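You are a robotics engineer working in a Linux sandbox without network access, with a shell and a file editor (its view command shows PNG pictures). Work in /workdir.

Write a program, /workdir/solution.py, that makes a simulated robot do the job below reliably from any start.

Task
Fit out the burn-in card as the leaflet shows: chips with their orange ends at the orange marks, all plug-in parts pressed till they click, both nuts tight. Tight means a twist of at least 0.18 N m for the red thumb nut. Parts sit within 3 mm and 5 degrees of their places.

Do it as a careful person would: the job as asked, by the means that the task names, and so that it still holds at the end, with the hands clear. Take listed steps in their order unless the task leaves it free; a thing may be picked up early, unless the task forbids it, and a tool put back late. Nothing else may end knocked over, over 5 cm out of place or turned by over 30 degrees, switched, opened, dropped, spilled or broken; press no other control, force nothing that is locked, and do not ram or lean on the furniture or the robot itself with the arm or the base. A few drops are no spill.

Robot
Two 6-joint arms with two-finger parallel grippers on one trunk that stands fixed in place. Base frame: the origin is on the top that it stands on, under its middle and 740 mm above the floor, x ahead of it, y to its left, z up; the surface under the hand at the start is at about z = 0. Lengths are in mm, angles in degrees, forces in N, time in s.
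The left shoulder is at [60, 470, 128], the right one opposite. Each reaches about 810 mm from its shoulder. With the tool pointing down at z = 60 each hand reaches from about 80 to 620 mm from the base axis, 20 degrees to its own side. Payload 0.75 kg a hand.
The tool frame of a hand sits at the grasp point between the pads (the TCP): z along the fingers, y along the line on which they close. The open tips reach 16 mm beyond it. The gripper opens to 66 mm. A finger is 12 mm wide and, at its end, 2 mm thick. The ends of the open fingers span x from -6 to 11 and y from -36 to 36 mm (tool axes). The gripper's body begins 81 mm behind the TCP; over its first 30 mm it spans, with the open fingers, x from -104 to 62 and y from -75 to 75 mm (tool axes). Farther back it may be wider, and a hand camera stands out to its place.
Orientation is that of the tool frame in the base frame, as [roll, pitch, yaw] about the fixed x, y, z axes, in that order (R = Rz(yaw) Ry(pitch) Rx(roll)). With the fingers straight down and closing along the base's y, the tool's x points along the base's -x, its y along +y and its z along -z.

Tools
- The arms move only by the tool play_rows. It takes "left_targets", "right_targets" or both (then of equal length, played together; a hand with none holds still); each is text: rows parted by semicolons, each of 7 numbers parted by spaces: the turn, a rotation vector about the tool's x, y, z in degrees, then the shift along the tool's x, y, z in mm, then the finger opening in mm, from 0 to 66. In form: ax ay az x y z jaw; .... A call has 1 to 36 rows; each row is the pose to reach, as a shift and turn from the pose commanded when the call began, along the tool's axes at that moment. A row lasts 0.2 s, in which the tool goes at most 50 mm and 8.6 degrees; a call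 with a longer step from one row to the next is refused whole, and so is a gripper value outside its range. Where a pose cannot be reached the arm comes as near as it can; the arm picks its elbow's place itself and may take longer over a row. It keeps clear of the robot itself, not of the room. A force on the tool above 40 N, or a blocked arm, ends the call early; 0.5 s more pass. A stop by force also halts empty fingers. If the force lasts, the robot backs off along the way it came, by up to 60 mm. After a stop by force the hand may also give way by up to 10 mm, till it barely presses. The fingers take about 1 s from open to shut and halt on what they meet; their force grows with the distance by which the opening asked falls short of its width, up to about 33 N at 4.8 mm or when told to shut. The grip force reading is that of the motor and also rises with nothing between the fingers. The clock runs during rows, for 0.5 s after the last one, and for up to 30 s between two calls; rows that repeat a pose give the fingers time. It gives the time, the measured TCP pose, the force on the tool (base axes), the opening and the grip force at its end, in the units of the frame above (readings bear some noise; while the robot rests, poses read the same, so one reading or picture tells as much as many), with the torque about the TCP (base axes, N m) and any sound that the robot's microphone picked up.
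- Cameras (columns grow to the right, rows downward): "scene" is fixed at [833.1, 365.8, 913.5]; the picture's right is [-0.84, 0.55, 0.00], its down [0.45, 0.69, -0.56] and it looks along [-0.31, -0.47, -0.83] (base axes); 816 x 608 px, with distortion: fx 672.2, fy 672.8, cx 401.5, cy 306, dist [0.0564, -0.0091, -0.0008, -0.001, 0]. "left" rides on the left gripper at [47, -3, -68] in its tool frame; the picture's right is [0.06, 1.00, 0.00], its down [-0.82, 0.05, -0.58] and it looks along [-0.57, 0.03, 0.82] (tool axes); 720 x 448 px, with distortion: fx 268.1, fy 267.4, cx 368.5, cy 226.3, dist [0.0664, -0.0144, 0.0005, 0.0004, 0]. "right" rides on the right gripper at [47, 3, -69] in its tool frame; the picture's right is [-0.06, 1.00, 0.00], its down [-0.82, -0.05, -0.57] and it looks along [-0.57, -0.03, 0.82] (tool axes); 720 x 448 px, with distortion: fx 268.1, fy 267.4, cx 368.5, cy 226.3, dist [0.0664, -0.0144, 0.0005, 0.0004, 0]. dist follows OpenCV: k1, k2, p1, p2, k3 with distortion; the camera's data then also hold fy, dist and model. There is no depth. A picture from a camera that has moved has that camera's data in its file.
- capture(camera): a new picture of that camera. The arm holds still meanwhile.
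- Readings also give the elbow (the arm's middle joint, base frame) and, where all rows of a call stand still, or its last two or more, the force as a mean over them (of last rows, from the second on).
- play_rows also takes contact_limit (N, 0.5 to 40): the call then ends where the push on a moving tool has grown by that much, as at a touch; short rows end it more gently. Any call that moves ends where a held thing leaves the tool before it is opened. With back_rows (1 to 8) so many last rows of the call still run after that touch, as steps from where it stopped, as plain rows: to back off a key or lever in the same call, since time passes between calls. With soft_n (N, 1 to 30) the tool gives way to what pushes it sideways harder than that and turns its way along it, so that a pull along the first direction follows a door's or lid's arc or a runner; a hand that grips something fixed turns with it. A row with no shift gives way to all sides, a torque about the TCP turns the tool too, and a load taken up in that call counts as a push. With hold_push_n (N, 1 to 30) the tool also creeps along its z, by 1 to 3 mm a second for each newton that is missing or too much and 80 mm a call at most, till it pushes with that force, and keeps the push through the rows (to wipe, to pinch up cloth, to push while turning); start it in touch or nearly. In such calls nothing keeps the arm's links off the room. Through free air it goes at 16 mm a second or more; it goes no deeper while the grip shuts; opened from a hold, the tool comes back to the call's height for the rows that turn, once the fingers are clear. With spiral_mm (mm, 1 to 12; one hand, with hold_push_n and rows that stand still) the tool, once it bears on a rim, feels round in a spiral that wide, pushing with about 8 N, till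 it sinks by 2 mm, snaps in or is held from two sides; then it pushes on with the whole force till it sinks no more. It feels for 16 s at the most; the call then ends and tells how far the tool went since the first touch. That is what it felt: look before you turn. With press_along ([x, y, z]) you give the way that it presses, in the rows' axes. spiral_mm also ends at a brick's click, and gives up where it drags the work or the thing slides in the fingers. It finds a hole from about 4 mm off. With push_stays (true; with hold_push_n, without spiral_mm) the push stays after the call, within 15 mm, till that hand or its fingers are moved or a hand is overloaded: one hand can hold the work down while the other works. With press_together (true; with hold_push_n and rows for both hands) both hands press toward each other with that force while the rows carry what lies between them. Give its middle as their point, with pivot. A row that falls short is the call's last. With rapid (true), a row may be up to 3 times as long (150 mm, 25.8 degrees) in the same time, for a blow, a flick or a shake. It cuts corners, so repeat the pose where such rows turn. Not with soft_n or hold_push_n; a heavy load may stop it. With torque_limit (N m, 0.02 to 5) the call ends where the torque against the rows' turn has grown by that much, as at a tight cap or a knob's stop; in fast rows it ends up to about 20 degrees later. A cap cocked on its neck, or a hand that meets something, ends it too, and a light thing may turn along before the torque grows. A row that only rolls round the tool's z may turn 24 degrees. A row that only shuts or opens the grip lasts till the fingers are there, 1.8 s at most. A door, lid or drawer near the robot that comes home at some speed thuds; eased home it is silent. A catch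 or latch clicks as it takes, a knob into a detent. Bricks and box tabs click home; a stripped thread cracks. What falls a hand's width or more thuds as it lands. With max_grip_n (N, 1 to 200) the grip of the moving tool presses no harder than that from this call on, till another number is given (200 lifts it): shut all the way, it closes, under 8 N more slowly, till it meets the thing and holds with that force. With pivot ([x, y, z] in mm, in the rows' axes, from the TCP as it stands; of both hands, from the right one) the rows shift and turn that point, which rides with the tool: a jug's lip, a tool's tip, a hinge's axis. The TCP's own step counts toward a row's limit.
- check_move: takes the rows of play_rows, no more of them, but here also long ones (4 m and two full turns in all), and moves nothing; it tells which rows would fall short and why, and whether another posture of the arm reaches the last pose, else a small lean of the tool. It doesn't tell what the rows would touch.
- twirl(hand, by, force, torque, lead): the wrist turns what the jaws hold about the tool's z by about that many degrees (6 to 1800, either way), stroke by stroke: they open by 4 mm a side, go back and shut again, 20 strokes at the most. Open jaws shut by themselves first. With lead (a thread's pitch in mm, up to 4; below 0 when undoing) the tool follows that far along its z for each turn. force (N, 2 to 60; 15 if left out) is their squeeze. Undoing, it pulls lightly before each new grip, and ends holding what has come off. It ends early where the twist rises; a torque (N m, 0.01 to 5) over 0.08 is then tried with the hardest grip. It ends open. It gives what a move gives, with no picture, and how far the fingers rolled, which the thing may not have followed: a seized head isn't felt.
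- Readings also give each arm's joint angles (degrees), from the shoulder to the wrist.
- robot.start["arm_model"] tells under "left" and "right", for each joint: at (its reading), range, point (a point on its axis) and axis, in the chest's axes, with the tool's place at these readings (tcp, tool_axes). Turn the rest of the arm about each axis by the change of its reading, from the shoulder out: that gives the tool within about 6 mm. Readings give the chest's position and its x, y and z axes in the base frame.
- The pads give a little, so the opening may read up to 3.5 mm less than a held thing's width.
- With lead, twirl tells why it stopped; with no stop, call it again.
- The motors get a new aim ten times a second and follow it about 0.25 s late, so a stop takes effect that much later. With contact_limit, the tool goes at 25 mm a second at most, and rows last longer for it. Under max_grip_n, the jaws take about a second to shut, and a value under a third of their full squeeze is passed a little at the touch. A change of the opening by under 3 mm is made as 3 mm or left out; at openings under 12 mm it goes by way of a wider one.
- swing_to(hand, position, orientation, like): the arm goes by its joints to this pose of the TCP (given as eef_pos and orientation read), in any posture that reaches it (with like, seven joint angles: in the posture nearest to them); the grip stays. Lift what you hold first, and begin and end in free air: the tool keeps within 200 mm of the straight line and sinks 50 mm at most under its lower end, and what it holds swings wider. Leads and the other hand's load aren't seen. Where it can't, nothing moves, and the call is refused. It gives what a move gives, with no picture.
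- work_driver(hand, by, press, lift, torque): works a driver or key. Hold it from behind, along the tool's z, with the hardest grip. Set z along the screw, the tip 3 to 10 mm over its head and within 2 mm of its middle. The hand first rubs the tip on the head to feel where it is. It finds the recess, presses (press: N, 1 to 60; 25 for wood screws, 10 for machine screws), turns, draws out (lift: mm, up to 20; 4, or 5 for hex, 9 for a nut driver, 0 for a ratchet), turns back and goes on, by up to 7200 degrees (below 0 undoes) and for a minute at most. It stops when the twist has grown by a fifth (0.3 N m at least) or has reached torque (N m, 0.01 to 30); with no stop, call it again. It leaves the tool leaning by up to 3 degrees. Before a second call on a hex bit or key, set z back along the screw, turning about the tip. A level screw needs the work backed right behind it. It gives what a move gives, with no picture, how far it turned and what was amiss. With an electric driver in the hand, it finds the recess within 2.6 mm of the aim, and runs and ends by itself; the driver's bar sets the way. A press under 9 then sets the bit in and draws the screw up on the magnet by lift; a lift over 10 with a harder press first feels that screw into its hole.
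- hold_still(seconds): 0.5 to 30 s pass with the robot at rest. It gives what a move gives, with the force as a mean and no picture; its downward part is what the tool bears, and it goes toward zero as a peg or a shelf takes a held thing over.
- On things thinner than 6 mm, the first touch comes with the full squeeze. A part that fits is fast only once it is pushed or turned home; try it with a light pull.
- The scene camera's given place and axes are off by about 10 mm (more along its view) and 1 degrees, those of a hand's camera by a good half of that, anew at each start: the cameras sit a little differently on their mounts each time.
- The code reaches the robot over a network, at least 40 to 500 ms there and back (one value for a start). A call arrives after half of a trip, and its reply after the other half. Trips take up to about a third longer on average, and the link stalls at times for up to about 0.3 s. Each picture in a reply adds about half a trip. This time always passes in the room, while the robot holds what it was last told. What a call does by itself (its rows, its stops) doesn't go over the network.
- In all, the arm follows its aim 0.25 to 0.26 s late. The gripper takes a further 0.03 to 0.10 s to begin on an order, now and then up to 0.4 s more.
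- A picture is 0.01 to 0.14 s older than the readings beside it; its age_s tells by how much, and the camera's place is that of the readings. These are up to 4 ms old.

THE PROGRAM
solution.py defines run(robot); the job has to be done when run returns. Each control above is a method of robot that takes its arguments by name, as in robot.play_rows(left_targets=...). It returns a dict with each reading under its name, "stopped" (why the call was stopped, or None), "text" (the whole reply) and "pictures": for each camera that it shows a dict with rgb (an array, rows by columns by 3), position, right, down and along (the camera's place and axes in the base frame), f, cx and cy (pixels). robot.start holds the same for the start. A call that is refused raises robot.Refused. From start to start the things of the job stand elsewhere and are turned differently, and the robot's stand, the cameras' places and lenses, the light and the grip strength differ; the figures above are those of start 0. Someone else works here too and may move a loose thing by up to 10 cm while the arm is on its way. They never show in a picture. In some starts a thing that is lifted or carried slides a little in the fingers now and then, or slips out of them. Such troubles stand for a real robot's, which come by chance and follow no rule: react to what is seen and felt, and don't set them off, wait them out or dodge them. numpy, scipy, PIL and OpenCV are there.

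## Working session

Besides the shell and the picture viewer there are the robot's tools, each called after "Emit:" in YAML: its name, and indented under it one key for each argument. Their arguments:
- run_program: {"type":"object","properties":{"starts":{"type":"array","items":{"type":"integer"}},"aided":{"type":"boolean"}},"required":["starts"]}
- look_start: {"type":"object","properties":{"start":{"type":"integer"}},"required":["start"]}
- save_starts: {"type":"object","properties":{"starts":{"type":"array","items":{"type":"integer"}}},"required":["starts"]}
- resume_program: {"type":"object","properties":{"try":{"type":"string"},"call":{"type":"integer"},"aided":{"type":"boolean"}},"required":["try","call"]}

Start 0 reads:
time: 0.0
left_eef_pos: [288.0, 4.6, 217.2]
left_orientation: [179.1, -0.5, 179.7]
left_ft_force: [0.1, 1.6, -0.4]
left_wrist_torque: [-0.01, -0.01, -0.03]
left_grip_width: 65.9
left_grasp_force: 0.0
left_joint angles: [63.9, 39.7, 0.0, 31.6, 0.1, 109.7, 63.6]
left_elbow: [164.8, 256.9, 320.9]
right_eef_pos: [365.6, -359.5, 247.2]
right_orientation: [-179.7, -0.7, 180.0]
right_ft_force: [-0.4, -0.3, -0.1]
right_wrist_torque: [0.0, 0.02, 0.0]
right_grip_width: 65.9
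right_grasp_force: 0.1
right_joint angles: [19.9, -6.0, 0.0, 93.2, 0.0, 93.6, 19.8]
right_elbow: [85.9, -460.0, 432.9]
chest position: [0.0, -0.0, 127.9]
chest axes: [[1.0, -0.0002, 0.0], [0.0002, 1.0, 0.0], [0.0, 0.0, 1.0]]
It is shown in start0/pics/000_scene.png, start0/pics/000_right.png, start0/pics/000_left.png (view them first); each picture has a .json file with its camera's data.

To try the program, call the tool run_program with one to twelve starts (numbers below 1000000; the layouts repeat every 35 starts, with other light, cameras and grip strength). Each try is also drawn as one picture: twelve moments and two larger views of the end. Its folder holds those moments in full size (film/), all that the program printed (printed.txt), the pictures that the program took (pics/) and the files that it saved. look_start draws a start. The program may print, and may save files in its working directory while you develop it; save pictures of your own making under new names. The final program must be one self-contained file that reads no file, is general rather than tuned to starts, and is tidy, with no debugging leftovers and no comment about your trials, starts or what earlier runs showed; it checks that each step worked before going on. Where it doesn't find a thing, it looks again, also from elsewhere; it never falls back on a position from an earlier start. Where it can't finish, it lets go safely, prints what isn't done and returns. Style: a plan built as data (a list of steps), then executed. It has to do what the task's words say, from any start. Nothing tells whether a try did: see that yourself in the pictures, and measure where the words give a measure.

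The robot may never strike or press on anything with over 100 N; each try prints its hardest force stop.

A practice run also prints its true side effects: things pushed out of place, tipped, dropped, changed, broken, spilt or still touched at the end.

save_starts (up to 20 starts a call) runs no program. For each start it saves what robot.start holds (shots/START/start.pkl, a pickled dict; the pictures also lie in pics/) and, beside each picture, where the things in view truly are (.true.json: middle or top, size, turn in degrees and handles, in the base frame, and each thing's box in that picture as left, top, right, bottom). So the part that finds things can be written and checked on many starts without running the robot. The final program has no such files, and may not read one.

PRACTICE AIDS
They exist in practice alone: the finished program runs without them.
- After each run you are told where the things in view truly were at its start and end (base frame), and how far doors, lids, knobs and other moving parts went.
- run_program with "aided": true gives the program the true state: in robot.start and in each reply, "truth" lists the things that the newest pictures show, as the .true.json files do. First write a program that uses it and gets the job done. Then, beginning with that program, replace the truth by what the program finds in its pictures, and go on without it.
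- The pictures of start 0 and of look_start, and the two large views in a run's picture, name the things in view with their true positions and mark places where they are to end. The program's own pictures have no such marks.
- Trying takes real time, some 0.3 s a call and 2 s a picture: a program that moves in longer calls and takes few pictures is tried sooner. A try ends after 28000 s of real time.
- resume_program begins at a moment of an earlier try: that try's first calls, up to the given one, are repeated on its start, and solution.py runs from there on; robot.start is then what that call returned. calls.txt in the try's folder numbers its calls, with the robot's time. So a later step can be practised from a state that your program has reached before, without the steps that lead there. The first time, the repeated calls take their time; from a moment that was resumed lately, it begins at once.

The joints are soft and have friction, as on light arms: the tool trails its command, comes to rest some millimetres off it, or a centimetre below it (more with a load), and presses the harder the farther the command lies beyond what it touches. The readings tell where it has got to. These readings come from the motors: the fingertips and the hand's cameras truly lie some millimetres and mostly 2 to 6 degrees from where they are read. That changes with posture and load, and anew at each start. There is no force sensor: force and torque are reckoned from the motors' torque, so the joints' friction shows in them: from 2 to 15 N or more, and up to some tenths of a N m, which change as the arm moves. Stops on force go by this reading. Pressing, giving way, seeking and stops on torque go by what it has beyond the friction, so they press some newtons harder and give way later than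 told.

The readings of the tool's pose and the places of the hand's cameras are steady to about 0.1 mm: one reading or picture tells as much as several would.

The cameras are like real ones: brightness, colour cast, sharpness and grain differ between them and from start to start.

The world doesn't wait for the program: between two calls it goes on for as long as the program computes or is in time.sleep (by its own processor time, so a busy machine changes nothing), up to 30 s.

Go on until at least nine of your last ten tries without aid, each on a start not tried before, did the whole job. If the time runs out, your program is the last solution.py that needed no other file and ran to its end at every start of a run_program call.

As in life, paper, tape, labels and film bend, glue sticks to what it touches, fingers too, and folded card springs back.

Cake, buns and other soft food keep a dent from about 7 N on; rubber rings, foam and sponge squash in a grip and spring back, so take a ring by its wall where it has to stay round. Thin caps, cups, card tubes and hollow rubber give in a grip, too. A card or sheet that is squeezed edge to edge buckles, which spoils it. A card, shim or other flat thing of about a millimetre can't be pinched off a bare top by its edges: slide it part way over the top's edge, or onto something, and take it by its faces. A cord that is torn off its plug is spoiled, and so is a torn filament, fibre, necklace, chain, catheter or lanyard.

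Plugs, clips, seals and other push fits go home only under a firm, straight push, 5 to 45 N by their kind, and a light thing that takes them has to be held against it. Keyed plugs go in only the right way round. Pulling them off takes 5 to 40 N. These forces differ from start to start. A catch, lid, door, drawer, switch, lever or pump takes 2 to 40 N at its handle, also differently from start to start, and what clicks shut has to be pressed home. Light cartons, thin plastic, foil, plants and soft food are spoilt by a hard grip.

```bash
cd /workdir; ls -laR . | head -50; cat start0/pics/*.json; nproc; free -g; python3 -c "import cv2, numpy, scipy; print(cv2.__version__, numpy.__version__, scipy.__version__)"
```

```text
.:
total 16
drwxr-xr-x  4 agent agent 4096 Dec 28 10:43 .
drwxr-xr-x 22 root  root  4096 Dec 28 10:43 ..
drwxr-xr-x  2 agent agent 4096 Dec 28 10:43 pics
drwxr-xr-x  3 agent agent 4096 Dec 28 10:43 start0

./pics:
total 8
drwxr-xr-x 2 agent agent 4096 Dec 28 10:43 .
drwxr-xr-x 4 agent agent 4096 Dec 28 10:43 ..

./start0:
total 12
drwxr-xr-x 3 agent agent 4096 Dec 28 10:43 .
drwxr-xr-x 4 agent agent 4096 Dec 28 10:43 ..
drwxr-xr-x 2 agent agent 4096 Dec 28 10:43 pics

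./start0/pics:
total 1728
drwxr-xr-x 2 agent agent   4096 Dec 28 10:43 .
drwxr-xr-x 3 agent agent   4096 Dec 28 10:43 ..
-rw-r--r-- 1 agent agent    270 Jan  1  1970 000_left.json
-rw-r--r-- 1 agent agent 438950 Jan  1  1970 000_left.png
-rw-r--r-- 1 agent agent    273 Jan  1  1970 000_right.json
-rw-r--r-- 1 agent agent 475220 Jan  1  1970 000_right.png
-rw-r--r-- 1 agent agent    273 Jan  1  1970 000_scene.json
-rw-r--r-- 1 agent agent 824822 Jan  1  1970 000_scene.png
{"position": [241.1, 0.6, 285.1], "right": [-0.0521, 0.9985, 0.0173], "down": [0.8214, 0.0331, 0.5693], "along": [0.5678, 0.0438, -0.822], "f": 268.1, "cx": 368.5, "cy": 226.3, "fy": 267.4, "dist": [0.0664, -0.0144, 0.0005, 0.0004, 0], "model": "radial", "age_s": 0.021}{"position": [319.8, -356.7, 316.5], "right": [0.0611, 0.9981, -0.0042], "down": [0.8237, -0.048, 0.565], "along": [0.5638, -0.038, -0.8251], "f": 268.1, "cx": 368.5, "cy": 226.3, "fy": 267.4, "dist": [0.0664, -0.0144, 0.0005, 0.0004, 0], "model": "radial", "age_s": 0.017}{"position": [833.1, 365.8, 913.5], "right": [-0.8379, 0.5459, 0.0], "down": [0.4523, 0.6942, -0.5599], "along": [-0.3057, -0.4691, -0.8285], "f": 672.2, "cx": 401.5, "cy": 306.0, "fy": 672.8, "dist": [0.0564, -0.0091, -0.0008, -0.001, 0], "model": "radial", "age_s": 0.09}2
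               total        used        free      shared  buff/cache   available
Mem:               3           0           3           0           0           3
Swap:              0           0           0
4.12.0 2.3.5 1.16.1
```

View /workdir/start0/pics/000_scene.png

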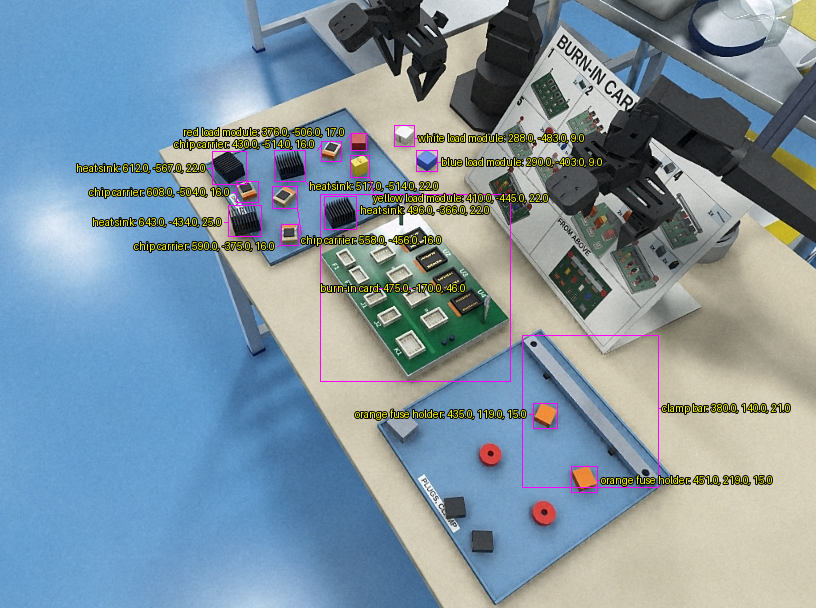

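View /workdir/start0/pics/000_right.png

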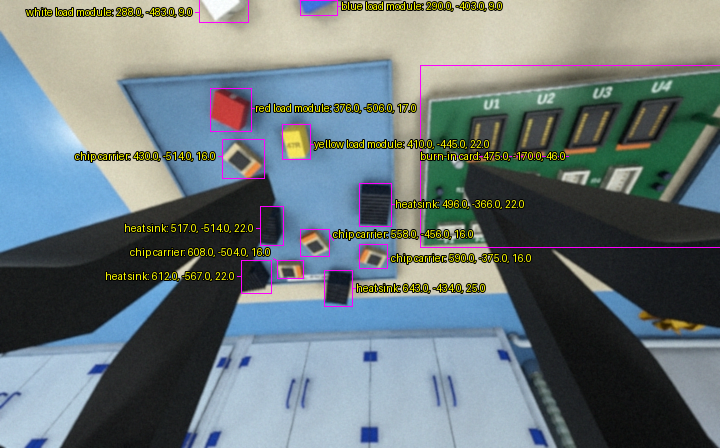

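View /workdir/start0/pics/000_left.png

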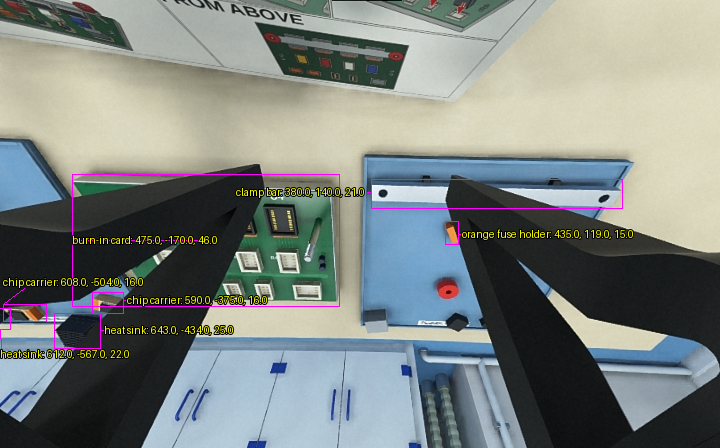

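Emit:
save_starts:
  starts: [0,1,2,3,4,5,6,7,8,9,10,11,12,13,14,15,16,17,18,19]

```text
shots/0: start.pkl, pics/000_scene.true.json, pics/000_right.true.json, pics/000_left.true.json
shots/1: start.pkl, pics/000_scene.true.json, pics/000_right.true.json, pics/000_left.true.json
shots/2: start.pkl, pics/000_scene.true.json, pics/000_right.true.json, pics/000_left.true.json
shots/3: start.pkl, pics/000_scene.true.json, pics/000_right.true.json, pics/000_left.true.json
shots/4: start.pkl, pics/000_scene.true.json, pics/000_right.true.json, pics/000_left.true.json
shots/5: start.pkl, pics/000_scene.true.json, pics/000_right.true.json, pics/000_left.true.json
shots/6: start.pkl, pics/000_scene.true.json, pics/000_right.true.json, pics/000_left.true.json
shots/7: start.pkl, pics/000_scene.true.json, pics/000_right.true.json, pics/000_left.true.json
shots/8: start.pkl, pics/000_scene.true.json, pics/000_right.true.json, pics/000_left.true.json
shots/9: start.pkl, pics/000_scene.true.json, pics/000_right.true.json, pics/000_left.true.json
shots/10: start.pkl, pics/000_scene.true.json, pics/000_right.true.json, pics/000_left.true.json
shots/11: start.pkl, pics/000_scene.true.json, pics/000_right.true.json, pics/000_left.true.json
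shots/12: start.pkl, pics/000_scene.true.json, pics/000_right.true.json, pics/000_left.true.json
shots/13: start.pkl, pics/000_scene.true.json, pics/000_right.true.json, pics/000_left.true.json
shots/14: start.pkl, pics/000_scene.true.json, pics/000_right.true.json, pics/000_left.true.json
shots/15: start.pkl, pics/000_scene.true.json, pics/000_right.true.json, pics/000_left.true.json
shots/16: start.pkl, pics/000_scene.true.json, pics/000_right.true.json, pics/000_left.true.json
shots/17: start.pkl, pics/000_scene.true.json, pics/000_right.true.json, pics/000_left.true.json
shots/18: start.pkl, pics/000_scene.true.json, pics/000_right.true.json, pics/000_left.true.json
shots/19: start.pkl, pics/000_scene.true.json, pics/000_right.true.json, pics/000_left.true.json
```

Emit:
save_starts:
  starts: [20,21,22,23,24,25,26,27,28,29,30,31,32,33,34]

```text
shots/20: start.pkl, pics/000_scene.true.json, pics/000_right.true.json, pics/000_left.true.json
shots/21: start.pkl, pics/000_scene.true.json, pics/000_right.true.json, pics/000_left.true.json
shots/22: start.pkl, pics/000_scene.true.json, pics/000_right.true.json, pics/000_left.true.json
shots/23: start.pkl, pics/000_scene.true.json, pics/000_right.true.json, pics/000_left.true.json
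shots/24: start.pkl, pics/000_scene.true.json, pics/000_right.true.json, pics/000_left.true.json
shots/25: start.pkl, pics/000_scene.true.json, pics/000_right.true.json, pics/000_left.true.json
shots/26: start.pkl, pics/000_scene.true.json, pics/000_right.true.json, pics/000_left.true.json
shots/27: start.pkl, pics/000_scene.true.json, pics/000_right.true.json, pics/000_left.true.json
shots/28: start.pkl, pics/000_scene.true.json, pics/000_right.true.json, pics/000_left.true.json
shots/29: start.pkl, pics/000_scene.true.json, pics/000_right.true.json, pics/000_left.true.json
shots/30: start.pkl, pics/000_scene.true.json, pics/000_right.true.json, pics/000_left.true.json
shots/31: start.pkl, pics/000_scene.true.json, pics/000_right.true.json, pics/000_left.true.json
shots/32: start.pkl, pics/000_scene.true.json, pics/000_right.true.json, pics/000_left.true.json
shots/33: start.pkl, pics/000_scene.true.json, pics/000_right.true.json, pics/000_left.true.json
shots/34: start.pkl, pics/000_scene.true.json, pics/000_right.true.json, pics/000_left.true.json
```

```bash
cd /workdir; ls shots/0 shots/0/pics; cat shots/0/pics/000_scene.true.json; echo; python3 -c "
import pickle
s=pickle.load(open('shots/0/start.pkl','rb'))
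for k,v in s.items():
    if k=='pictures':
        for c,p in v.items(): print(c,{a:(b.shape if a=='rgb' else b) for a,b in p.items()})
    else: print(k,repr(v))
"
```

```text
shots/0:
pics
start.pkl

shots/0/pics:
000_left.json
000_left.png
000_left.true.json
000_right.json
000_right.png
000_right.true.json
000_scene.json
000_scene.png
000_scene.true.json
{"time_s": 0.0, "things": [{"name": "burn-in card", "centre": [475.0, -170.0, 46.0], "size": [270.0, 190.0, 92.0], "yaw": 90.0, "tilt": 0, "foot_top_z": [0.0, 92.0], "box": [320, 194, 510, 381]}, {"name": "heat sink", "centre": [517.0, -514.0, 22.0], "size": [36.0, 44.0, 28.0], "yaw": -102.0, "tilt": 0, "foot_top_z": [8.0, 36.0], "box": [274, 150, 305, 181]}, {"name": "heat sink", "centre": [612.0, -567.0, 22.0], "size": [36.0, 44.0, 28.0], "yaw": -171.0, "tilt": 0, "foot_top_z": [8.0, 36.0], "box": [212, 151, 246, 184]}, {"name": "heat sink", "centre": [643.0, -434.0, 25.0], "size": [36.0, 44.0, 28.0], "yaw": 76.0, "tilt": 0, "foot_top_z": [11.0, 39.0], "box": [228, 205, 261, 236]}, {"name": "heat sink", "centre": [496.0, -366.0, 22.0], "size": [36.0, 44.0, 28.0], "yaw": -97.0, "tilt": 0, "foot_top_z": [8.0, 36.0], "box": [324, 196, 356, 229]}, {"name": "clamp bar", "centre": [380.0, 140.0, 21.0], "size": [262.0, 20.0, 10.0], "yaw": 90.0, "tilt": 0, "foot_top_z": [16.0, 26.0], "box": [522, 335, 658, 487]}, {"name": "chip carrier", "centre": [430.0, -514.0, 16.0], "size": [26.0, 34.0, 15.0], "yaw": 126.0, "tilt": 0, "foot_top_z": [8.0, 23.0], "box": [321, 141, 341, 161]}, {"name": "chip carrier", "centre": [608.0, -504.0, 16.0], "size": [26.0, 34.0, 15.0], "yaw": 175.0, "tilt": 0, "foot_top_z": [8.0, 23.0], "box": [236, 181, 258, 202]}, {"name": "chip carrier", "centre": [558.0, -456.0, 16.0], "size": [26.0, 34.0, 15.0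], "yaw": -65.0, "tilt": 0, "foot_top_z": [8.0, 23.0], "box": [272, 186, 297, 208]}, {"name": "chip carrier", "centre": [590.0, -375.0, 16.0], "size": [26.0, 34.0, 15.0], "yaw": -26.0, "tilt": 0, "foot_top_z": [8.0, 23.0], "box": [281, 224, 298, 245]}, {"name": "yellow load module", "centre": [410.0, -445.0, 22.0], "size": [18.0, 28.0, 28.0], "yaw": 90.0, "tilt": 0, "foot_top_z": [8.0, 36.0], "box": [350, 155, 369, 177]}, {"name": "red load module", "centre": [376.0, -506.0, 17.0], "size": [18.0, 28.0, 28.0], "yaw": -20.0, "tilt": 90, "foot_top_z": [8.0, 26.0], "box": [351, 133, 366, 150]}, {"name": "white load module", "centre": [288.0, -483.0, 9.0], "size": [18.0, 28.0, 28.0], "yaw": -158.0, "tilt": 90, "foot_top_z": [0.0, 18.0], "box": [394, 125, 414, 146]}, {"name": "blue load module", "centre": [290.0, -403.0, 9.0], "size": [18.0, 28.0, 28.0], "yaw": 105.0, "tilt": 90, "foot_top_z": [0.0, 18.0], "box": [416, 150, 437, 171]}, {"name": "orange fuse holder", "centre": [451.0, 219.0, 15.0], "size": [24.0, 13.0, 26.0], "yaw": 166.0, "tilt": 90, "foot_top_z": [8.0, 21.0], "box": [571, 466, 597, 492]}, {"name": "orange fuse holder", "centre": [435.0, 119.0, 15.0], "size": [24.0, 13.0, 26.0], "yaw": -63.0, "tilt": 90, "foot_top_z": [8.0, 21.0], "box": [533, 403, 557, 428]}]}
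stopped None
text 'time: 0.0\nleft_eef_pos: [288.0, 4.6, 217.2]\nleft_orientation: [179.1, -0.5, 179.7]\nleft_ft_force: [0.1, 1.6, -0.4]\nleft_wrist_torque: [-0.01, -0.01, -0.03]\nleft_grip_width: 65.9\nleft_grasp_force: 0.0\nleft_joint angles: [63.9, 39.7, 0.0, 31.6, 0.1, 109.7, 63.6]\nleft_elbow: [164.8, 256.9, 320.9]\nright_eef_pos: [365.6, -359.5, 247.2]\nright_orientation: [-179.7, -0.7, 180.0]\nright_ft_force: [-0.4, -0.3, -0.1]\nright_wrist_torque: [0.0, 0.02, 0.0]\nright_grip_width: 65.9\nright_grasp_force: 0.1\nright_joint angles: [19.9, -6.0, 0.0, 93.2, 0.0, 93.6, 19.8]\nright_elbow: [85.9, -460.0, 432.9]\nchest position: [0.0, -0.0, 127.9]\nchest axes: [[1.0, -0.0002, 0.0], [0.0002, 1.0, 0.0], [0.0, 0.0, 1.0]]'
time 0.0
left_eef_pos [288.0, 4.6, 217.2]
left_orientation [179.1, -0.5, 179.7]
left_ft_force [0.1, 1.6, -0.4]
left_wrist_torque [-0.01, -0.01, -0.03]
left_grip_width 65.9
left_grasp_force 0.0
left_joint angles [63.9, 39.7, 0.0, 31.6, 0.1, 109.7, 63.6]
left_elbow [164.8, 256.9, 320.9]
right_eef_pos [365.6, -359.5, 247.2]
right_orientation [-179.7, -0.7, 180.0]
right_ft_force [-0.4, -0.3, -0.1]
right_wrist_torque [0.0, 0.02, 0.0]
right_grip_width 65.9
right_grasp_force 0.1
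right_joint angles [19.9, -6.0, 0.0, 93.2, 0.0, 93.6, 19.8]
right_elbow [85.9, -460.0, 432.9]
chest position [0.0, -0.0, 127.9]
chest axes [[1.0, -0.0002, 0.0], [0.0002, 1.0, 0.0], [0.0, 0.0, 1.0]]
scene {'position': array([833.1, 365.8, 913.5]), 'right': array([-0.8379,  0.5459,  0.    ]), 'down': array([ 0.4523,  0.6942, -0.5599]), 'along': array([-0.3057, -0.4691, -0.8285]), 'f': 672.2, 'cx': 401.5, 'cy': 306.0, 'fy': 672.8, 'dist': array([ 0.0564, -0.0091, -0.0008, -0.001 ,  0.    ]), 'model': 'radial', 'age_s': 0.09, 'rgb': (608, 816, 3)}
right {'position': array([ 319.8, -356.7,  316.5]), 'right': array([ 0.0611,  0.9981, -0.0042]), 'down': array([ 0.8237, -0.048 ,  0.565 ]), 'along': array([ 0.5638, -0.038 , -0.8251]), 'f': 268.1, 'cx': 368.5, 'cy': 226.3, 'fy': 267.4, 'dist': array([ 0.0664, -0.0144,  0.0005,  0.0004,  0.    ]), 'model': 'radial', 'age_s': 0.017, 'rgb': (448, 720, 3)}
left {'position': array([241.1,   0.6, 285.1]), 'right': array([-0.0521,  0.9985,  0.0173]), 'down': array([0.8214, 0.0331, 0.5693]), 'along': array([ 0.5678,  0.0438, -0.822 ]), 'f': 268.1, 'cx': 368.5, 'cy': 226.3, 'fy': 267.4, 'dist': array([ 0.0664, -0.0144,  0.0005,  0.0004,  0.    ]), 'model': 'radial', 'age_s': 0.021, 'rgb': (448, 720, 3)}
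arm_model {'left': {'at': [63.88, 39.72, 0.0, 31.59, 0.06, 109.7, 63.55], 'range': [[-175.0, 175.0], [-104.0, 70.0], [0.0, 0.0], [2.0, 178.0], [-175.0, 175.0], [-105.0, 126.0], [-175.0, 175.0]], 'point': [[60.0, 470.0, -48.0], [60.0, 470.0, 0.0], [60.0, 470.0, 0.0], [164.6, 256.7, 192.7], [248.0, 86.6, 256.8], [289.7, 1.6, 288.9], [288.8, 3.2, 184.2]], 'axis': [[0.0, 0.0, -1.0], [0.8979, 0.4403, 0.0], [0.0, 0.0, 0.0], [0.8979, 0.4403, 0.0], [-0.417, 0.8505, -0.3205], [0.898, 0.4399, -0.0011], [0.0086, -0.0152, 0.9998]], 'slides': [False, False, False, False, False, False, False], 'tcp': [288.0, 4.6, 89.2], 'tool_axes': [[-1.0, 0.0052, 0.0079], [0.0053, 0.9999, 0.0152], [-0.0078, 0.0152, -0.9999]]}, 'right': {'at': [19.88, -5.96, 0.0, 93.17, 0.0, 93.6, 19.77], 'range': [[-175.0, 175.0], [-104.0, 70.0], [0.0, 0.0], [2.0, 178.0], [-175.0, 175.0], [-105.0, 126.0], [-175.0, 175.0]], 'point': [[60.0, -470.0, -48.0], [60.0, -470.0, 0.0], [60.0, -470.0, 0.0], [86.4, -460.4, 304.6], [274.3, -392.5, 314.3], [368.2, -358.6, 319.2], [366.8, -359.1, 214.4]], 'axis': [[0.0, 0.0, 1.0], [-0.3401, 0.9404, 0.0], [0.0, 0.0, 0.0], [-0.3401, 0.9404, 0.0], [0.9393, 0.3397, 0.0486], [-0.3401, 0.9404, -0.0001], [-0.0134, -0.0049, -0.9999]], 'slides': [False, False, False, False, False, False, False], 'tcp': [365.6, -359.5, 119.4], 'tool_axes': [[-0.9999, -0.001, 0.0126], [-0.0011, 1.0, -0.0049], [-0.0126, -0.0049, -0.9999]]}}
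```

```bash
cd /workdir; mkdir -p view tools; python3 -c "
import pickle, cv2, numpy as np
s=pickle.load(open('shots/0/start.pkl','rb'))
im=s['pictures']['scene']['rgb'][:,:,::-1]
cv2.imwrite('view/a.png',cv2.resize(im[0:380,420:780],None,fx=3.2,fy=3.2,interpolation=cv2.INTER_CUBIC))
cv2.imwrite('view/b.png',cv2.resize(im[90:400,170:540],None,fx=3.2,fy=3.2,interpolation=cv2.INTER_CUBIC))
ims=[pickle.load(open(f'shots/{i}/start.pkl','rb'))['pictures']['scene']['rgb'][:,:,::-1] for i in range(1,7)]
cv2.imwrite('view/c.png',np.vstack([np.hstack(ims[:2]),np.hstack(ims[2:4])]))
"
```

```text
(no output)
```

View /workdir/view/a.png

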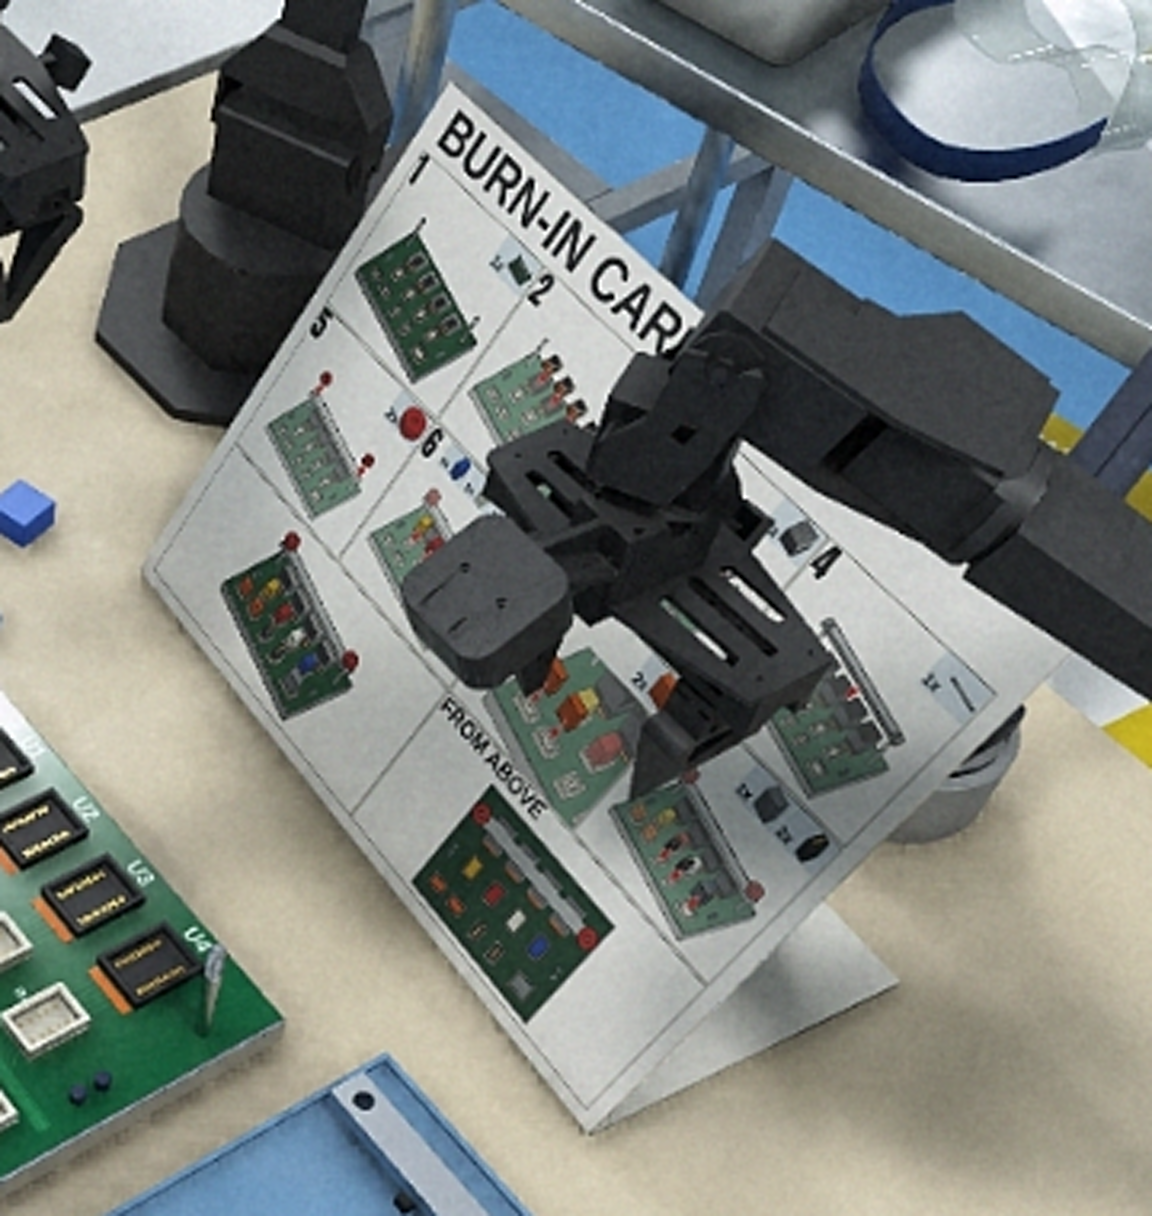

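View /workdir/view/b.png

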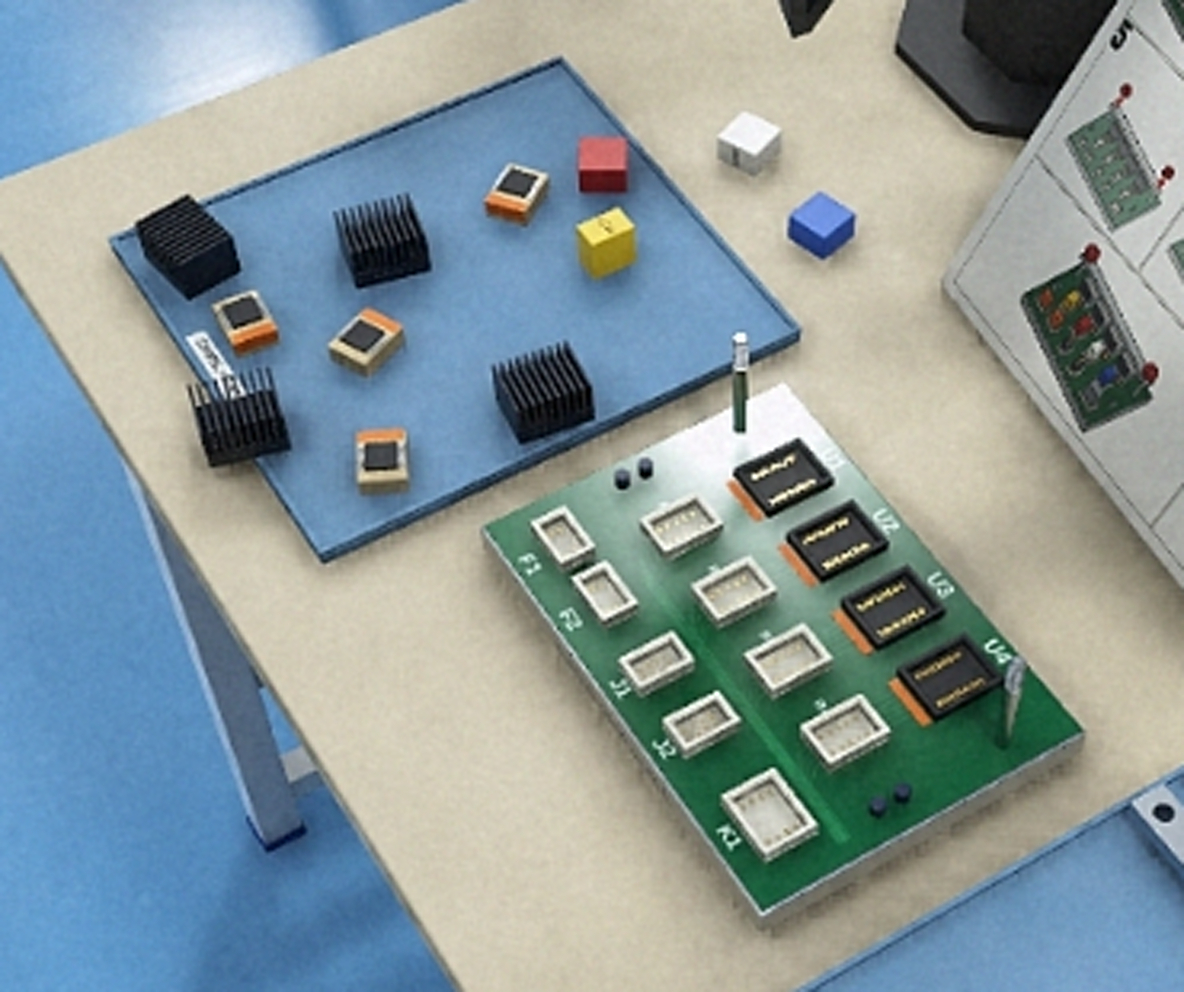

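View /workdir/view/c.png

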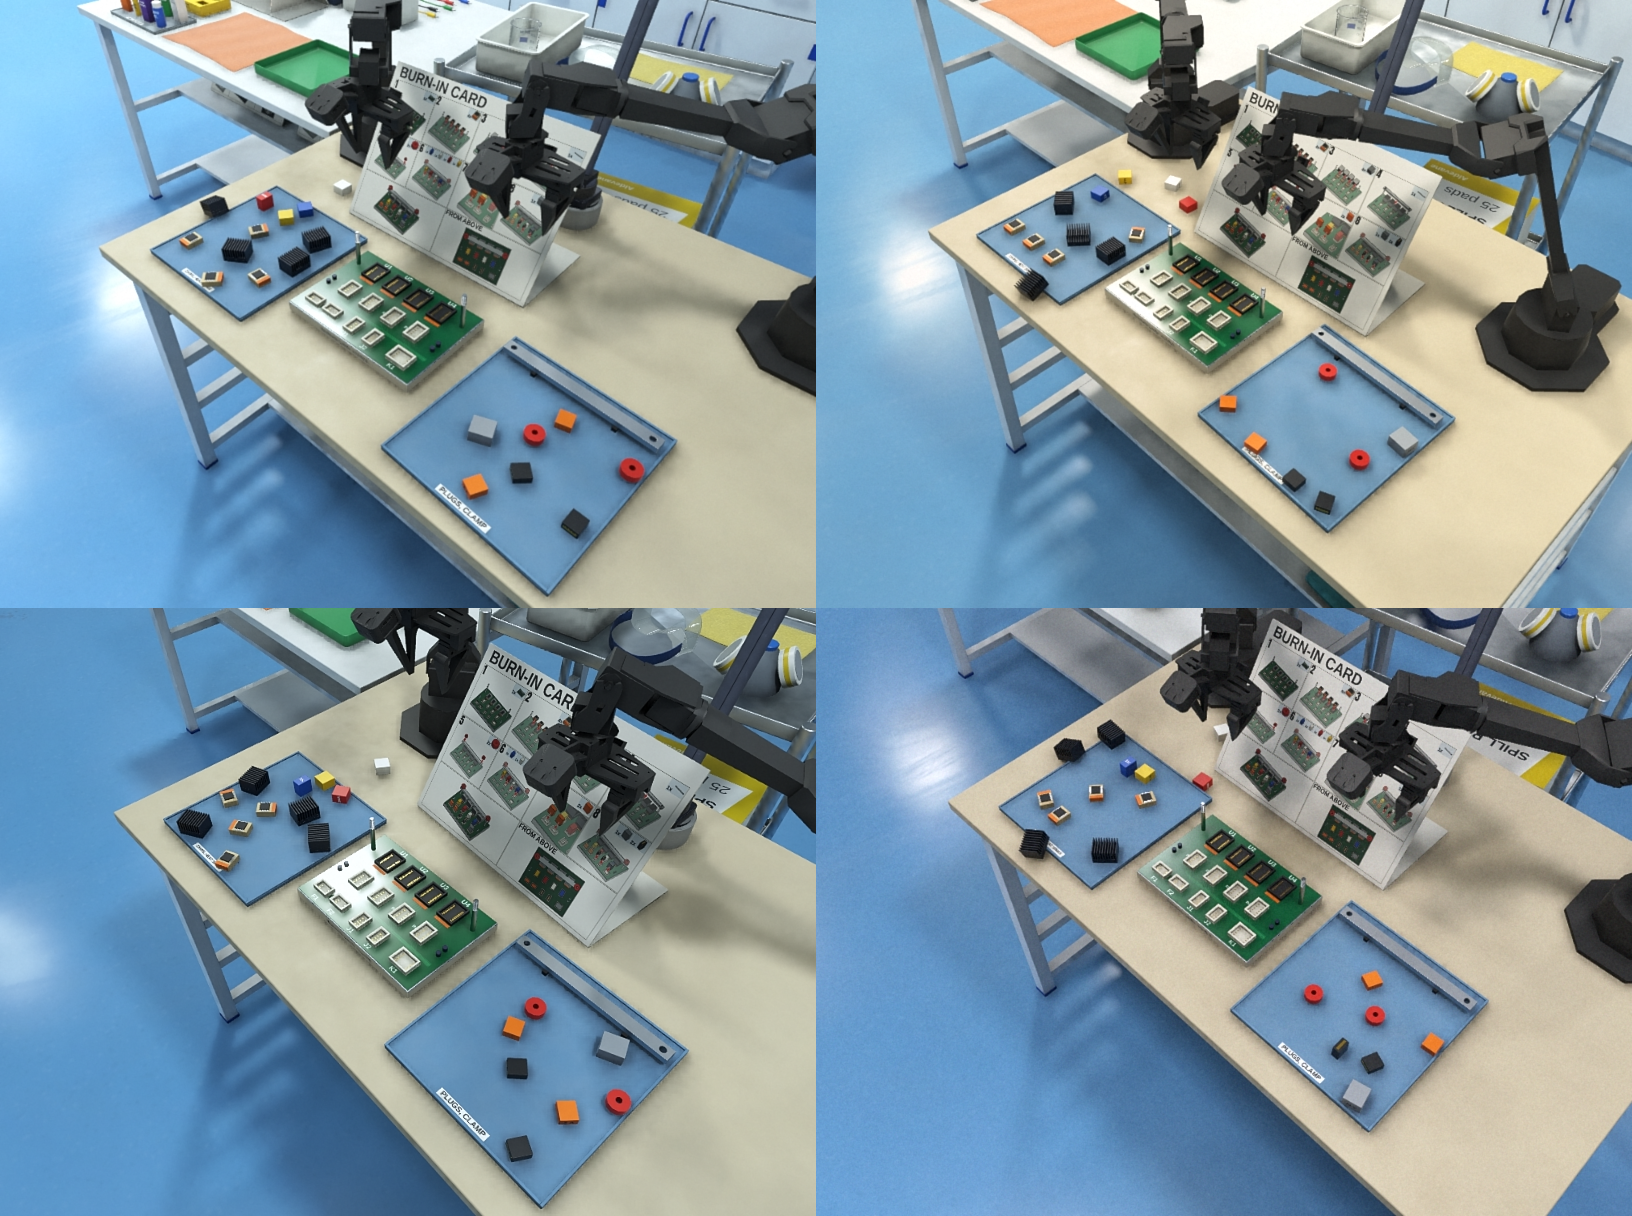

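```bash
cd /workdir; python3 -c "
import json,glob,collections,numpy as np
D=collections.defaultdict(list)
for i in range(35):
    seen={}
    for c in ['scene','left','right']:
        t=json.load(open(f'shots/{i}/pics/000_{c}.true.json'))
        for th in t['things']:
            seen[(th['name'],tuple(th['centre']))]=th
    print(i,len(seen),[ (th['centre'],th['yaw']) for th in seen.values() if th['name'] in('burn-in card','clamp bar')])
    for th in seen.values(): D[th['name']].append(th)
for n,l in D.items():
    c=np.array([t['centre'] for t in l])
    print(n,len(l),set(tuple(t['size']) for t in l),c.min(0),c.max(0),collections.Counter((t['tilt'],tuple(t['foot_top_z'])) for t in l), set(k for t in l for k in t))
"
```

```text
0 16 [([475.0, -170.0, 46.0], 90.0), ([380.0, 140.0, 21.0], 90.0)]
1 16 [([475.0, -70.0, 46.0], 90.0), ([408.0, 256.0, 21.0], 87.0)]
2 16 [([425.0, -20.0, 46.0], 90.0), ([334.0, 317.0, 21.0], 87.0)]
3 16 [([475.0, -170.0, 46.0], 90.0), ([380.0, 140.0, 21.0], 90.0)]
4 16 [([475.0, -70.0, 46.0], 90.0), ([380.0, 240.0, 21.0], 90.0)]
5 16 [([475.0, -170.0, 46.0], 90.0), ([374.0, 153.0, 21.0], 91.0)]
6 16 [([475.0, -120.0, 46.0], 90.0), ([392.0, 212.0, 21.0], 89.0)]
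7 16 [([475.0, -120.0, 46.0], 90.0), ([380.0, 190.0, 21.0], 90.0)]
8 16 [([425.0, -20.0, 46.0], 90.0), ([330.0, 290.0, 21.0], 90.0)]
9 16 [([475.0, -120.0, 46.0], 90.0), ([360.0, 230.0, 21.0], 90.0)]
10 16 [([425.0, -20.0, 46.0], 90.0), ([359.0, 294.0, 21.0], 92.0)]
11 16 [([475.0, -120.0, 46.0], 90.0), ([401.0, 211.0, 21.0], 89.0)]
12 16 [([425.0, -20.0, 46.0], 90.0), ([358.0, 302.0, 21.0], 94.0)]
13 16 [([475.0, -70.0, 46.0], 90.0), ([380.0, 240.0, 21.0], 90.0)]
14 16 [([475.0, -70.0, 46.0], 90.0), ([392.0, 250.0, 21.0], 90.0)]
15 16 [([475.0, -170.0, 46.0], 90.0), ([404.0, 152.0, 21.0], 95.0)]
16 16 [([475.0, -70.0, 46.0], 90.0), ([383.0, 264.0, 21.0], 87.0)]
17 16 [([425.0, -20.0, 46.0], 90.0), ([330.0, 290.0, 21.0], 90.0)]
18 16 [([475.0, -70.0, 46.0], 90.0), ([372.0, 250.0, 21.0], 91.0)]
19 16 [([425.0, -20.0, 46.0], 90.0), ([330.0, 290.0, 21.0], 90.0)]
20 16 [([475.0, -170.0, 46.0], 90.0), ([376.0, 196.0, 21.0], 85.0)]
21 16 [([475.0, -120.0, 46.0], 90.0), ([383.0, 201.0, 21.0], 91.0)]
22 16 [([425.0, -70.0, 46.0], 90.0), ([330.0, 240.0, 21.0], 90.0)]
23 16 [([475.0, -70.0, 46.0], 90.0), ([407.0, 257.0, 21.0], 88.0)]
24 16 [([475.0, -120.0, 46.0], 90.0), ([380.0, 190.0, 21.0], 90.0)]
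25 16 [([425.0, -20.0, 46.0], 90.0), ([335.0, 302.0, 21.0], 88.0)]
26 16 [([475.0, -170.0, 46.0], 90.0), ([364.0, 166.0, 21.0], 93.0)]
27 16 [([475.0, -120.0, 46.0], 90.0), ([380.0, 190.0, 21.0], 90.0)]
28 16 [([475.0, -70.0, 46.0], 90.0), ([402.0, 245.0, 21.0], 94.0)]
29 16 [([475.0, -170.0, 46.0], 90.0), ([409.0, 155.0, 21.0], 89.0)]
30 16 [([475.0, -170.0, 46.0], 90.0), ([380.0, 150.0, 21.0], 90.0)]
31 16 [([475.0, -170.0, 46.0], 90.0), ([380.0, 140.0, 21.0], 90.0)]
32 16 [([475.0, -70.0, 46.0], 90.0), ([389.0, 282.0, 21.0], 84.0)]
33 16 [([475.0, -120.0, 46.0], 90.0), ([380.0, 190.0, 21.0], 90.0)]
34 16 [([475.0, -170.0, 46.0], 90.0), ([380.0, 140.0, 21.0], 90.0)]
burn-in card 35 {(270.0, 190.0, 92.0)} [ 425. -170.   46.] [475. -20.  46.] Counter({(0, (0.0, 92.0)): 35}) {'yaw', 'centre', 'size', 'tilt', 'foot_top_z', 'name', 'box'}
heat sink 140 {(36.0, 44.0, 28.0)} [ 338. -617.   19.] [ 664. -201.   25.] Counter({(0, (8.0, 36.0)): 102, (0, (11.0, 39.0)): 9, (6, (8.0, 42.0)): 4, (6, (8.0, 41.0)): 3, (7, (8.0, 42.0)): 2, (5, (8.0, 41.0)): 2, (19, (0.0, 41.0)): 1, (19, (0.0, 42.0)): 1, (18, (0.0, 43.0)): 1, (5, (8.0, 40.0)): 1, (17, (0.0, 43.0)): 1, (20, (0.0, 38.0)): 1, (21, (0.0, 42.0)): 1, (22, (0.0, 44.0)): 1, (7, (8.0, 41.0)): 1, (20, (0.0, 44.0)): 1, (17, (0.0, 42.0)): 1, (22, (0.0, 42.0)): 1, (17, (0.0, 44.0)): 1, (26, (0.0, 45.0)): 1, (19, (0.0, 43.0)): 1, (23, (0.0, 43.0)): 1, (20, (0.0, 42.0)): 1, (20, (0.0, 39.0)): 1}) {'yaw', 'centre', 'size', 'tilt', 'foot_top_z', 'name', 'box'}
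clamp bar 35 {(262.0, 20.0, 10.0)} [330. 140.  21.] [409. 317.  21.] Counter({(0, (16.0, 26.0)): 35}) {'yaw', 'centre', 'size', 'tilt', 'foot_top_z', 'name', 'box'}
chip carrier 140 {(26.0, 34.0, 15.0)} [ 366. -619.    8.] [ 639. -221.   17.] Counter({(0, (8.0, 23.0)): 138, (6, (8.0, 26.0)): 1, (0, (0.0, 15.0)): 1}) {'yaw', 'centre', 'size', 'tilt', 'foot_top_z', 'name', 'box'}
yellow load module 35 {(18.0, 28.0, 28.0)} [ 140. -563.    9.] [ 417. -253.   24.] Counter({(90, (8.0, 26.0)): 20, (90, (0.0, 18.0)): 12, (0, (8.0, 36.0)): 2, (9, (8.0, 41.0)): 1}) {'yaw', 'centre', 'size', 'tilt', 'foot_top_z', 'name', 'box'}
red load module 35 {(18.0, 28.0, 28.0)} [ 189. -565.    9.] [ 416. -242.   22.] Counter({(90, (8.0, 26.0)): 17, (90, (0.0, 18.0)): 13, (0, (8.0, 36.0)): 5}) {'yaw', 'centre', 'size', 'tilt', 'foot_top_z', 'name', 'box'}
white load module 35 {(18.0, 28.0, 28.0)} [ 183. -555.    9.] [ 419. -264.   22.] Counter({(90, (0.0, 18.0)): 17, (90, (8.0, 26.0)): 13, (0, (8.0, 36.0)): 5}) {'yaw', 'centre', 'size', 'tilt', 'foot_top_z', 'name', 'box'}
blue load module 35 {(18.0, 28.0, 28.0)} [ 197. -529.    9.] [ 417. -252.   22.] Counter({(90, (0.0, 18.0)): 19, (90, (8.0, 26.0)): 14, (0, (8.0, 36.0)): 2}) {'yaw', 'centre', 'size', 'tilt', 'foot_top_z', 'name', 'box'}
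orange fuse holder 70 {(24.0, 13.0, 26.0)} [381. -19.   7.] [649. 469.  15.] Counter({(90, (8.0, 21.0)): 68, (90, (0.0, 13.0)): 2}) {'yaw', 'centre', 'size', 'tilt', 'foot_top_z', 'name', 'box'}
```

Emit:
look_start:
  start: 5

```text
time: 0.0
left_eef_pos: [288.1, 11.9, 217.3]
left_orientation: [179.1, -0.4, 179.7]
left_ft_force: [1.3, -1.8, 0.9]
left_wrist_torque: [0.06, 0.02, -0.01]
left_grip_width: 65.9
left_grasp_force: 0.1
left_joint angles: [63.5, 36.7, 0.0, 37.1, 0.0, 107.3, 63.2]
left_elbow: [161.0, 267.2, 332.9]
right_eef_pos: [321.6, -340.2, 290.9]
right_orientation: [-179.7, -0.6, -180.0]
right_ft_force: [-0.3, -0.7, -0.1]
right_wrist_torque: [-0.02, 0.01, -0.01]
right_grip_width: 65.9
right_grasp_force: 0.0
right_joint angles: [26.4, -11.2, 0.0, 90.3, 0.0, 101.7, 26.4]
right_elbow: [60.0, -470.0, 434.2]
chest position: [-0.0, 0.1, 128.0]
chest axes: [[1.0, -0.0002, 0.0], [0.0002, 1.0, 0.0], [0.0, 0.0, 1.0]]
pictures: runs/003_start5/pics/000_scene.png, runs/003_start5/pics/000_right.png, runs/003_start5/pics/000_left.png
```

View /workdir/runs/003_start5/pics/000_scene.png

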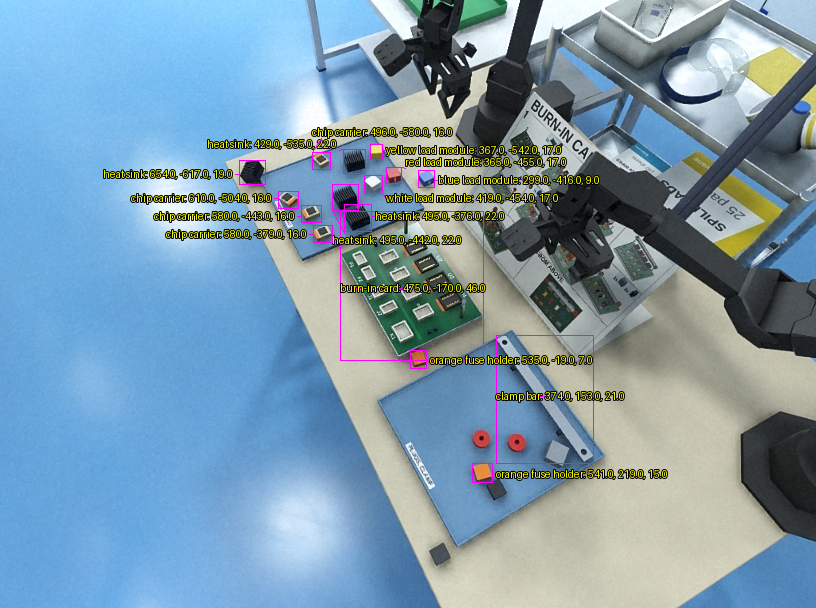

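```bash
cd /workdir; cat > tools/geo.py <<'EOF'
import numpy as np, cv2, pickle, json
from scipy.spatial.transform import Rotation as Rot
class Cam:
    def __init__(s,p):
        s.rgb=p.get('rgb'); s.t=np.array(p['position'],float)
        R=np.array([p['right'],p['down'],p['along']],float).T
        u,_,v=np.linalg.svd(R); s.R=u@v
        s.K=np.array([[p['f'],0,p['cx']],[0,p.get('fy',p['f']),p['cy']],[0,0,1.]]); s.d=np.array(p.get('dist',[0]*5),float)
    def proj(s,P):
        P=np.asarray(P,float); q=(P.reshape(-1,3)-s.t)@s.R
        uv,_=cv2.projectPoints(q,np.zeros(3),np.zeros(3),s.K,s.d); return uv.reshape(P.shape[:-1]+(2,))
    def ray(s,uv):
        uv=np.asarray(uv,float); n=cv2.undistortPoints(uv.reshape(-1,1,2),s.K,s.d).reshape(-1,2)
        return (np.c_[n,np.ones(len(n))]@s.R.T).reshape(uv.shape[:-1]+(3,))
    def onz(s,uv,z):
        r=s.ray(uv); return s.t+r*((z-s.t[2])/r[...,2])[...,None]
def shot(i): return pickle.load(open(f'/workdir/shots/{i}/start.pkl','rb'))
def truth(i):
    seen={}
    for c in ['scene','left','right']:
        for th in json.load(open(f'/workdir/shots/{i}/pics/000_{c}.true.json'))['things']: seen[(th['name'],tuple(th['centre']))]=th
    return list(seen.values())
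def topview(cam,x0,x1,y0,y1,z,s):
    X,Y=np.meshgrid(np.arange(x0,x1,1/s),np.arange(y0,y1,1/s),indexing='ij')
    uv=cam.proj(np.stack([X,Y,np.full_like(X,z)],-1)).astype(np.float32)
    return cv2.remap(cam.rgb,uv[...,0],uv[...,1],cv2.INTER_CUBIC)
EOF
python3 -c "
import sys; sys.path.insert(0,'tools')
from geo import *
np.set_printoptions(precision=0,suppress=True)
c=Cam(shot(0)['pictures']['scene'])
print('leaflet foot',c.onz([[420+145/3.2,578/3.2],[420+588/3.2,1133/3.2]],0))
print('card',c.onz(np.array([[485,528],[783,385],[1085,735],[763,912]])/3.2+[170,90],14))
print('table',c.onz([[157,150],[440,605]],0))
ims=[]
for i in [0,2,5,6,8,10]:
    c=Cam(shot(i)['pictures']['scene'])
    ims.append(topview(c,50,750,-700,600,8,0.6)[:,:,::-1])
cv2.imwrite('view/a.png',np.vstack([np.hstack(ims[k:k+2]) for k in (0,2,4)]))
for i in range(35):
    s=shot(i); print(i,s['left_eef_pos'],s['right_eef_pos'],s['pictures']['scene']['position'],s['pictures']['scene']['f'],s['pictures']['left']['f'],s['pictures']['right']['f'],s['arm_model']['left']['point'][1]) if i<12 else None
"
```

```text
leaflet foot [[ 242. -323.   -0.]
 [ 281.   96.    0.]]
card [[ 558. -305.   14.]
 [ 369. -303.   14.]
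 [ 372.  -28.   14.]
 [ 561.  -33.   14.]]
table [[ 692. -710.    0.]
 [ 702.  253.    0.]]
0 [288.0, 4.6, 217.2] [365.6, -359.5, 247.2] [833. 366. 914.] 672.2 268.1 268.1 [60.0, 470.0, 0.0]
1 [343.0, 80.4, 217.5] [368.7, -194.4, 219.0] [1033.  479.  766.] 640.6 268.1 268.1 [60.0, 470.0, 0.0]
2 [339.7, 92.5, 218.0] [322.1, -143.0, 218.7] [1148.  752. 1039.] 809.2 268.1 268.1 [60.0, 470.0, 0.0]
3 [288.9, 2.5, 217.2] [313.0, -277.4, 306.4] [922. 356. 823.] 655.5 268.1 268.1 [60.0, 470.0, 0.0]
4 [336.7, 105.0, 252.9] [357.5, -215.4, 219.3] [1096.  527. 1156.] 809.2 268.1 268.1 [60.0, 470.0, 0.0]
5 [288.1, 11.9, 217.3] [321.6, -340.2, 290.9] [756. 357. 952.] 525.8 268.1 268.1 [60.0, 470.0, 0.0]
6 [344.2, 73.6, 217.8] [311.5, -279.3, 337.0] [1336.  731.  803.] 809.2 268.1 268.1 [60.0, 470.0, 0.0]
7 [350.4, 34.4, 216.7] [335.9, -338.1, 310.1] [1163. -631.  729.] 602.0 268.1 268.1 [60.0, 470.0, 0.0]
8 [276.3, 81.8, 270.1] [304.4, -177.1, 270.9] [856. 676. 776.] 702.7 268.1 268.1 [60.0, 470.0, 0.0]
9 [350.4, 40.3, 217.0] [328.5, -258.0, 270.2] [ 982. -723.  746.] 694.3 268.1 268.1 [60.0, 470.0, 0.0]
10 [336.6, 103.3, 218.0] [308.4, -169.9, 265.2] [1066.  787. 1048.] 809.2 268.1 268.1 [60.0, 470.0, 0.0]
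11 [351.3, 28.4, 217.2] [331.5, -254.5, 286.2] [ 942. -637.  888.] 624.4 268.1 268.1 [60.0, 470.0, 0.0]
```

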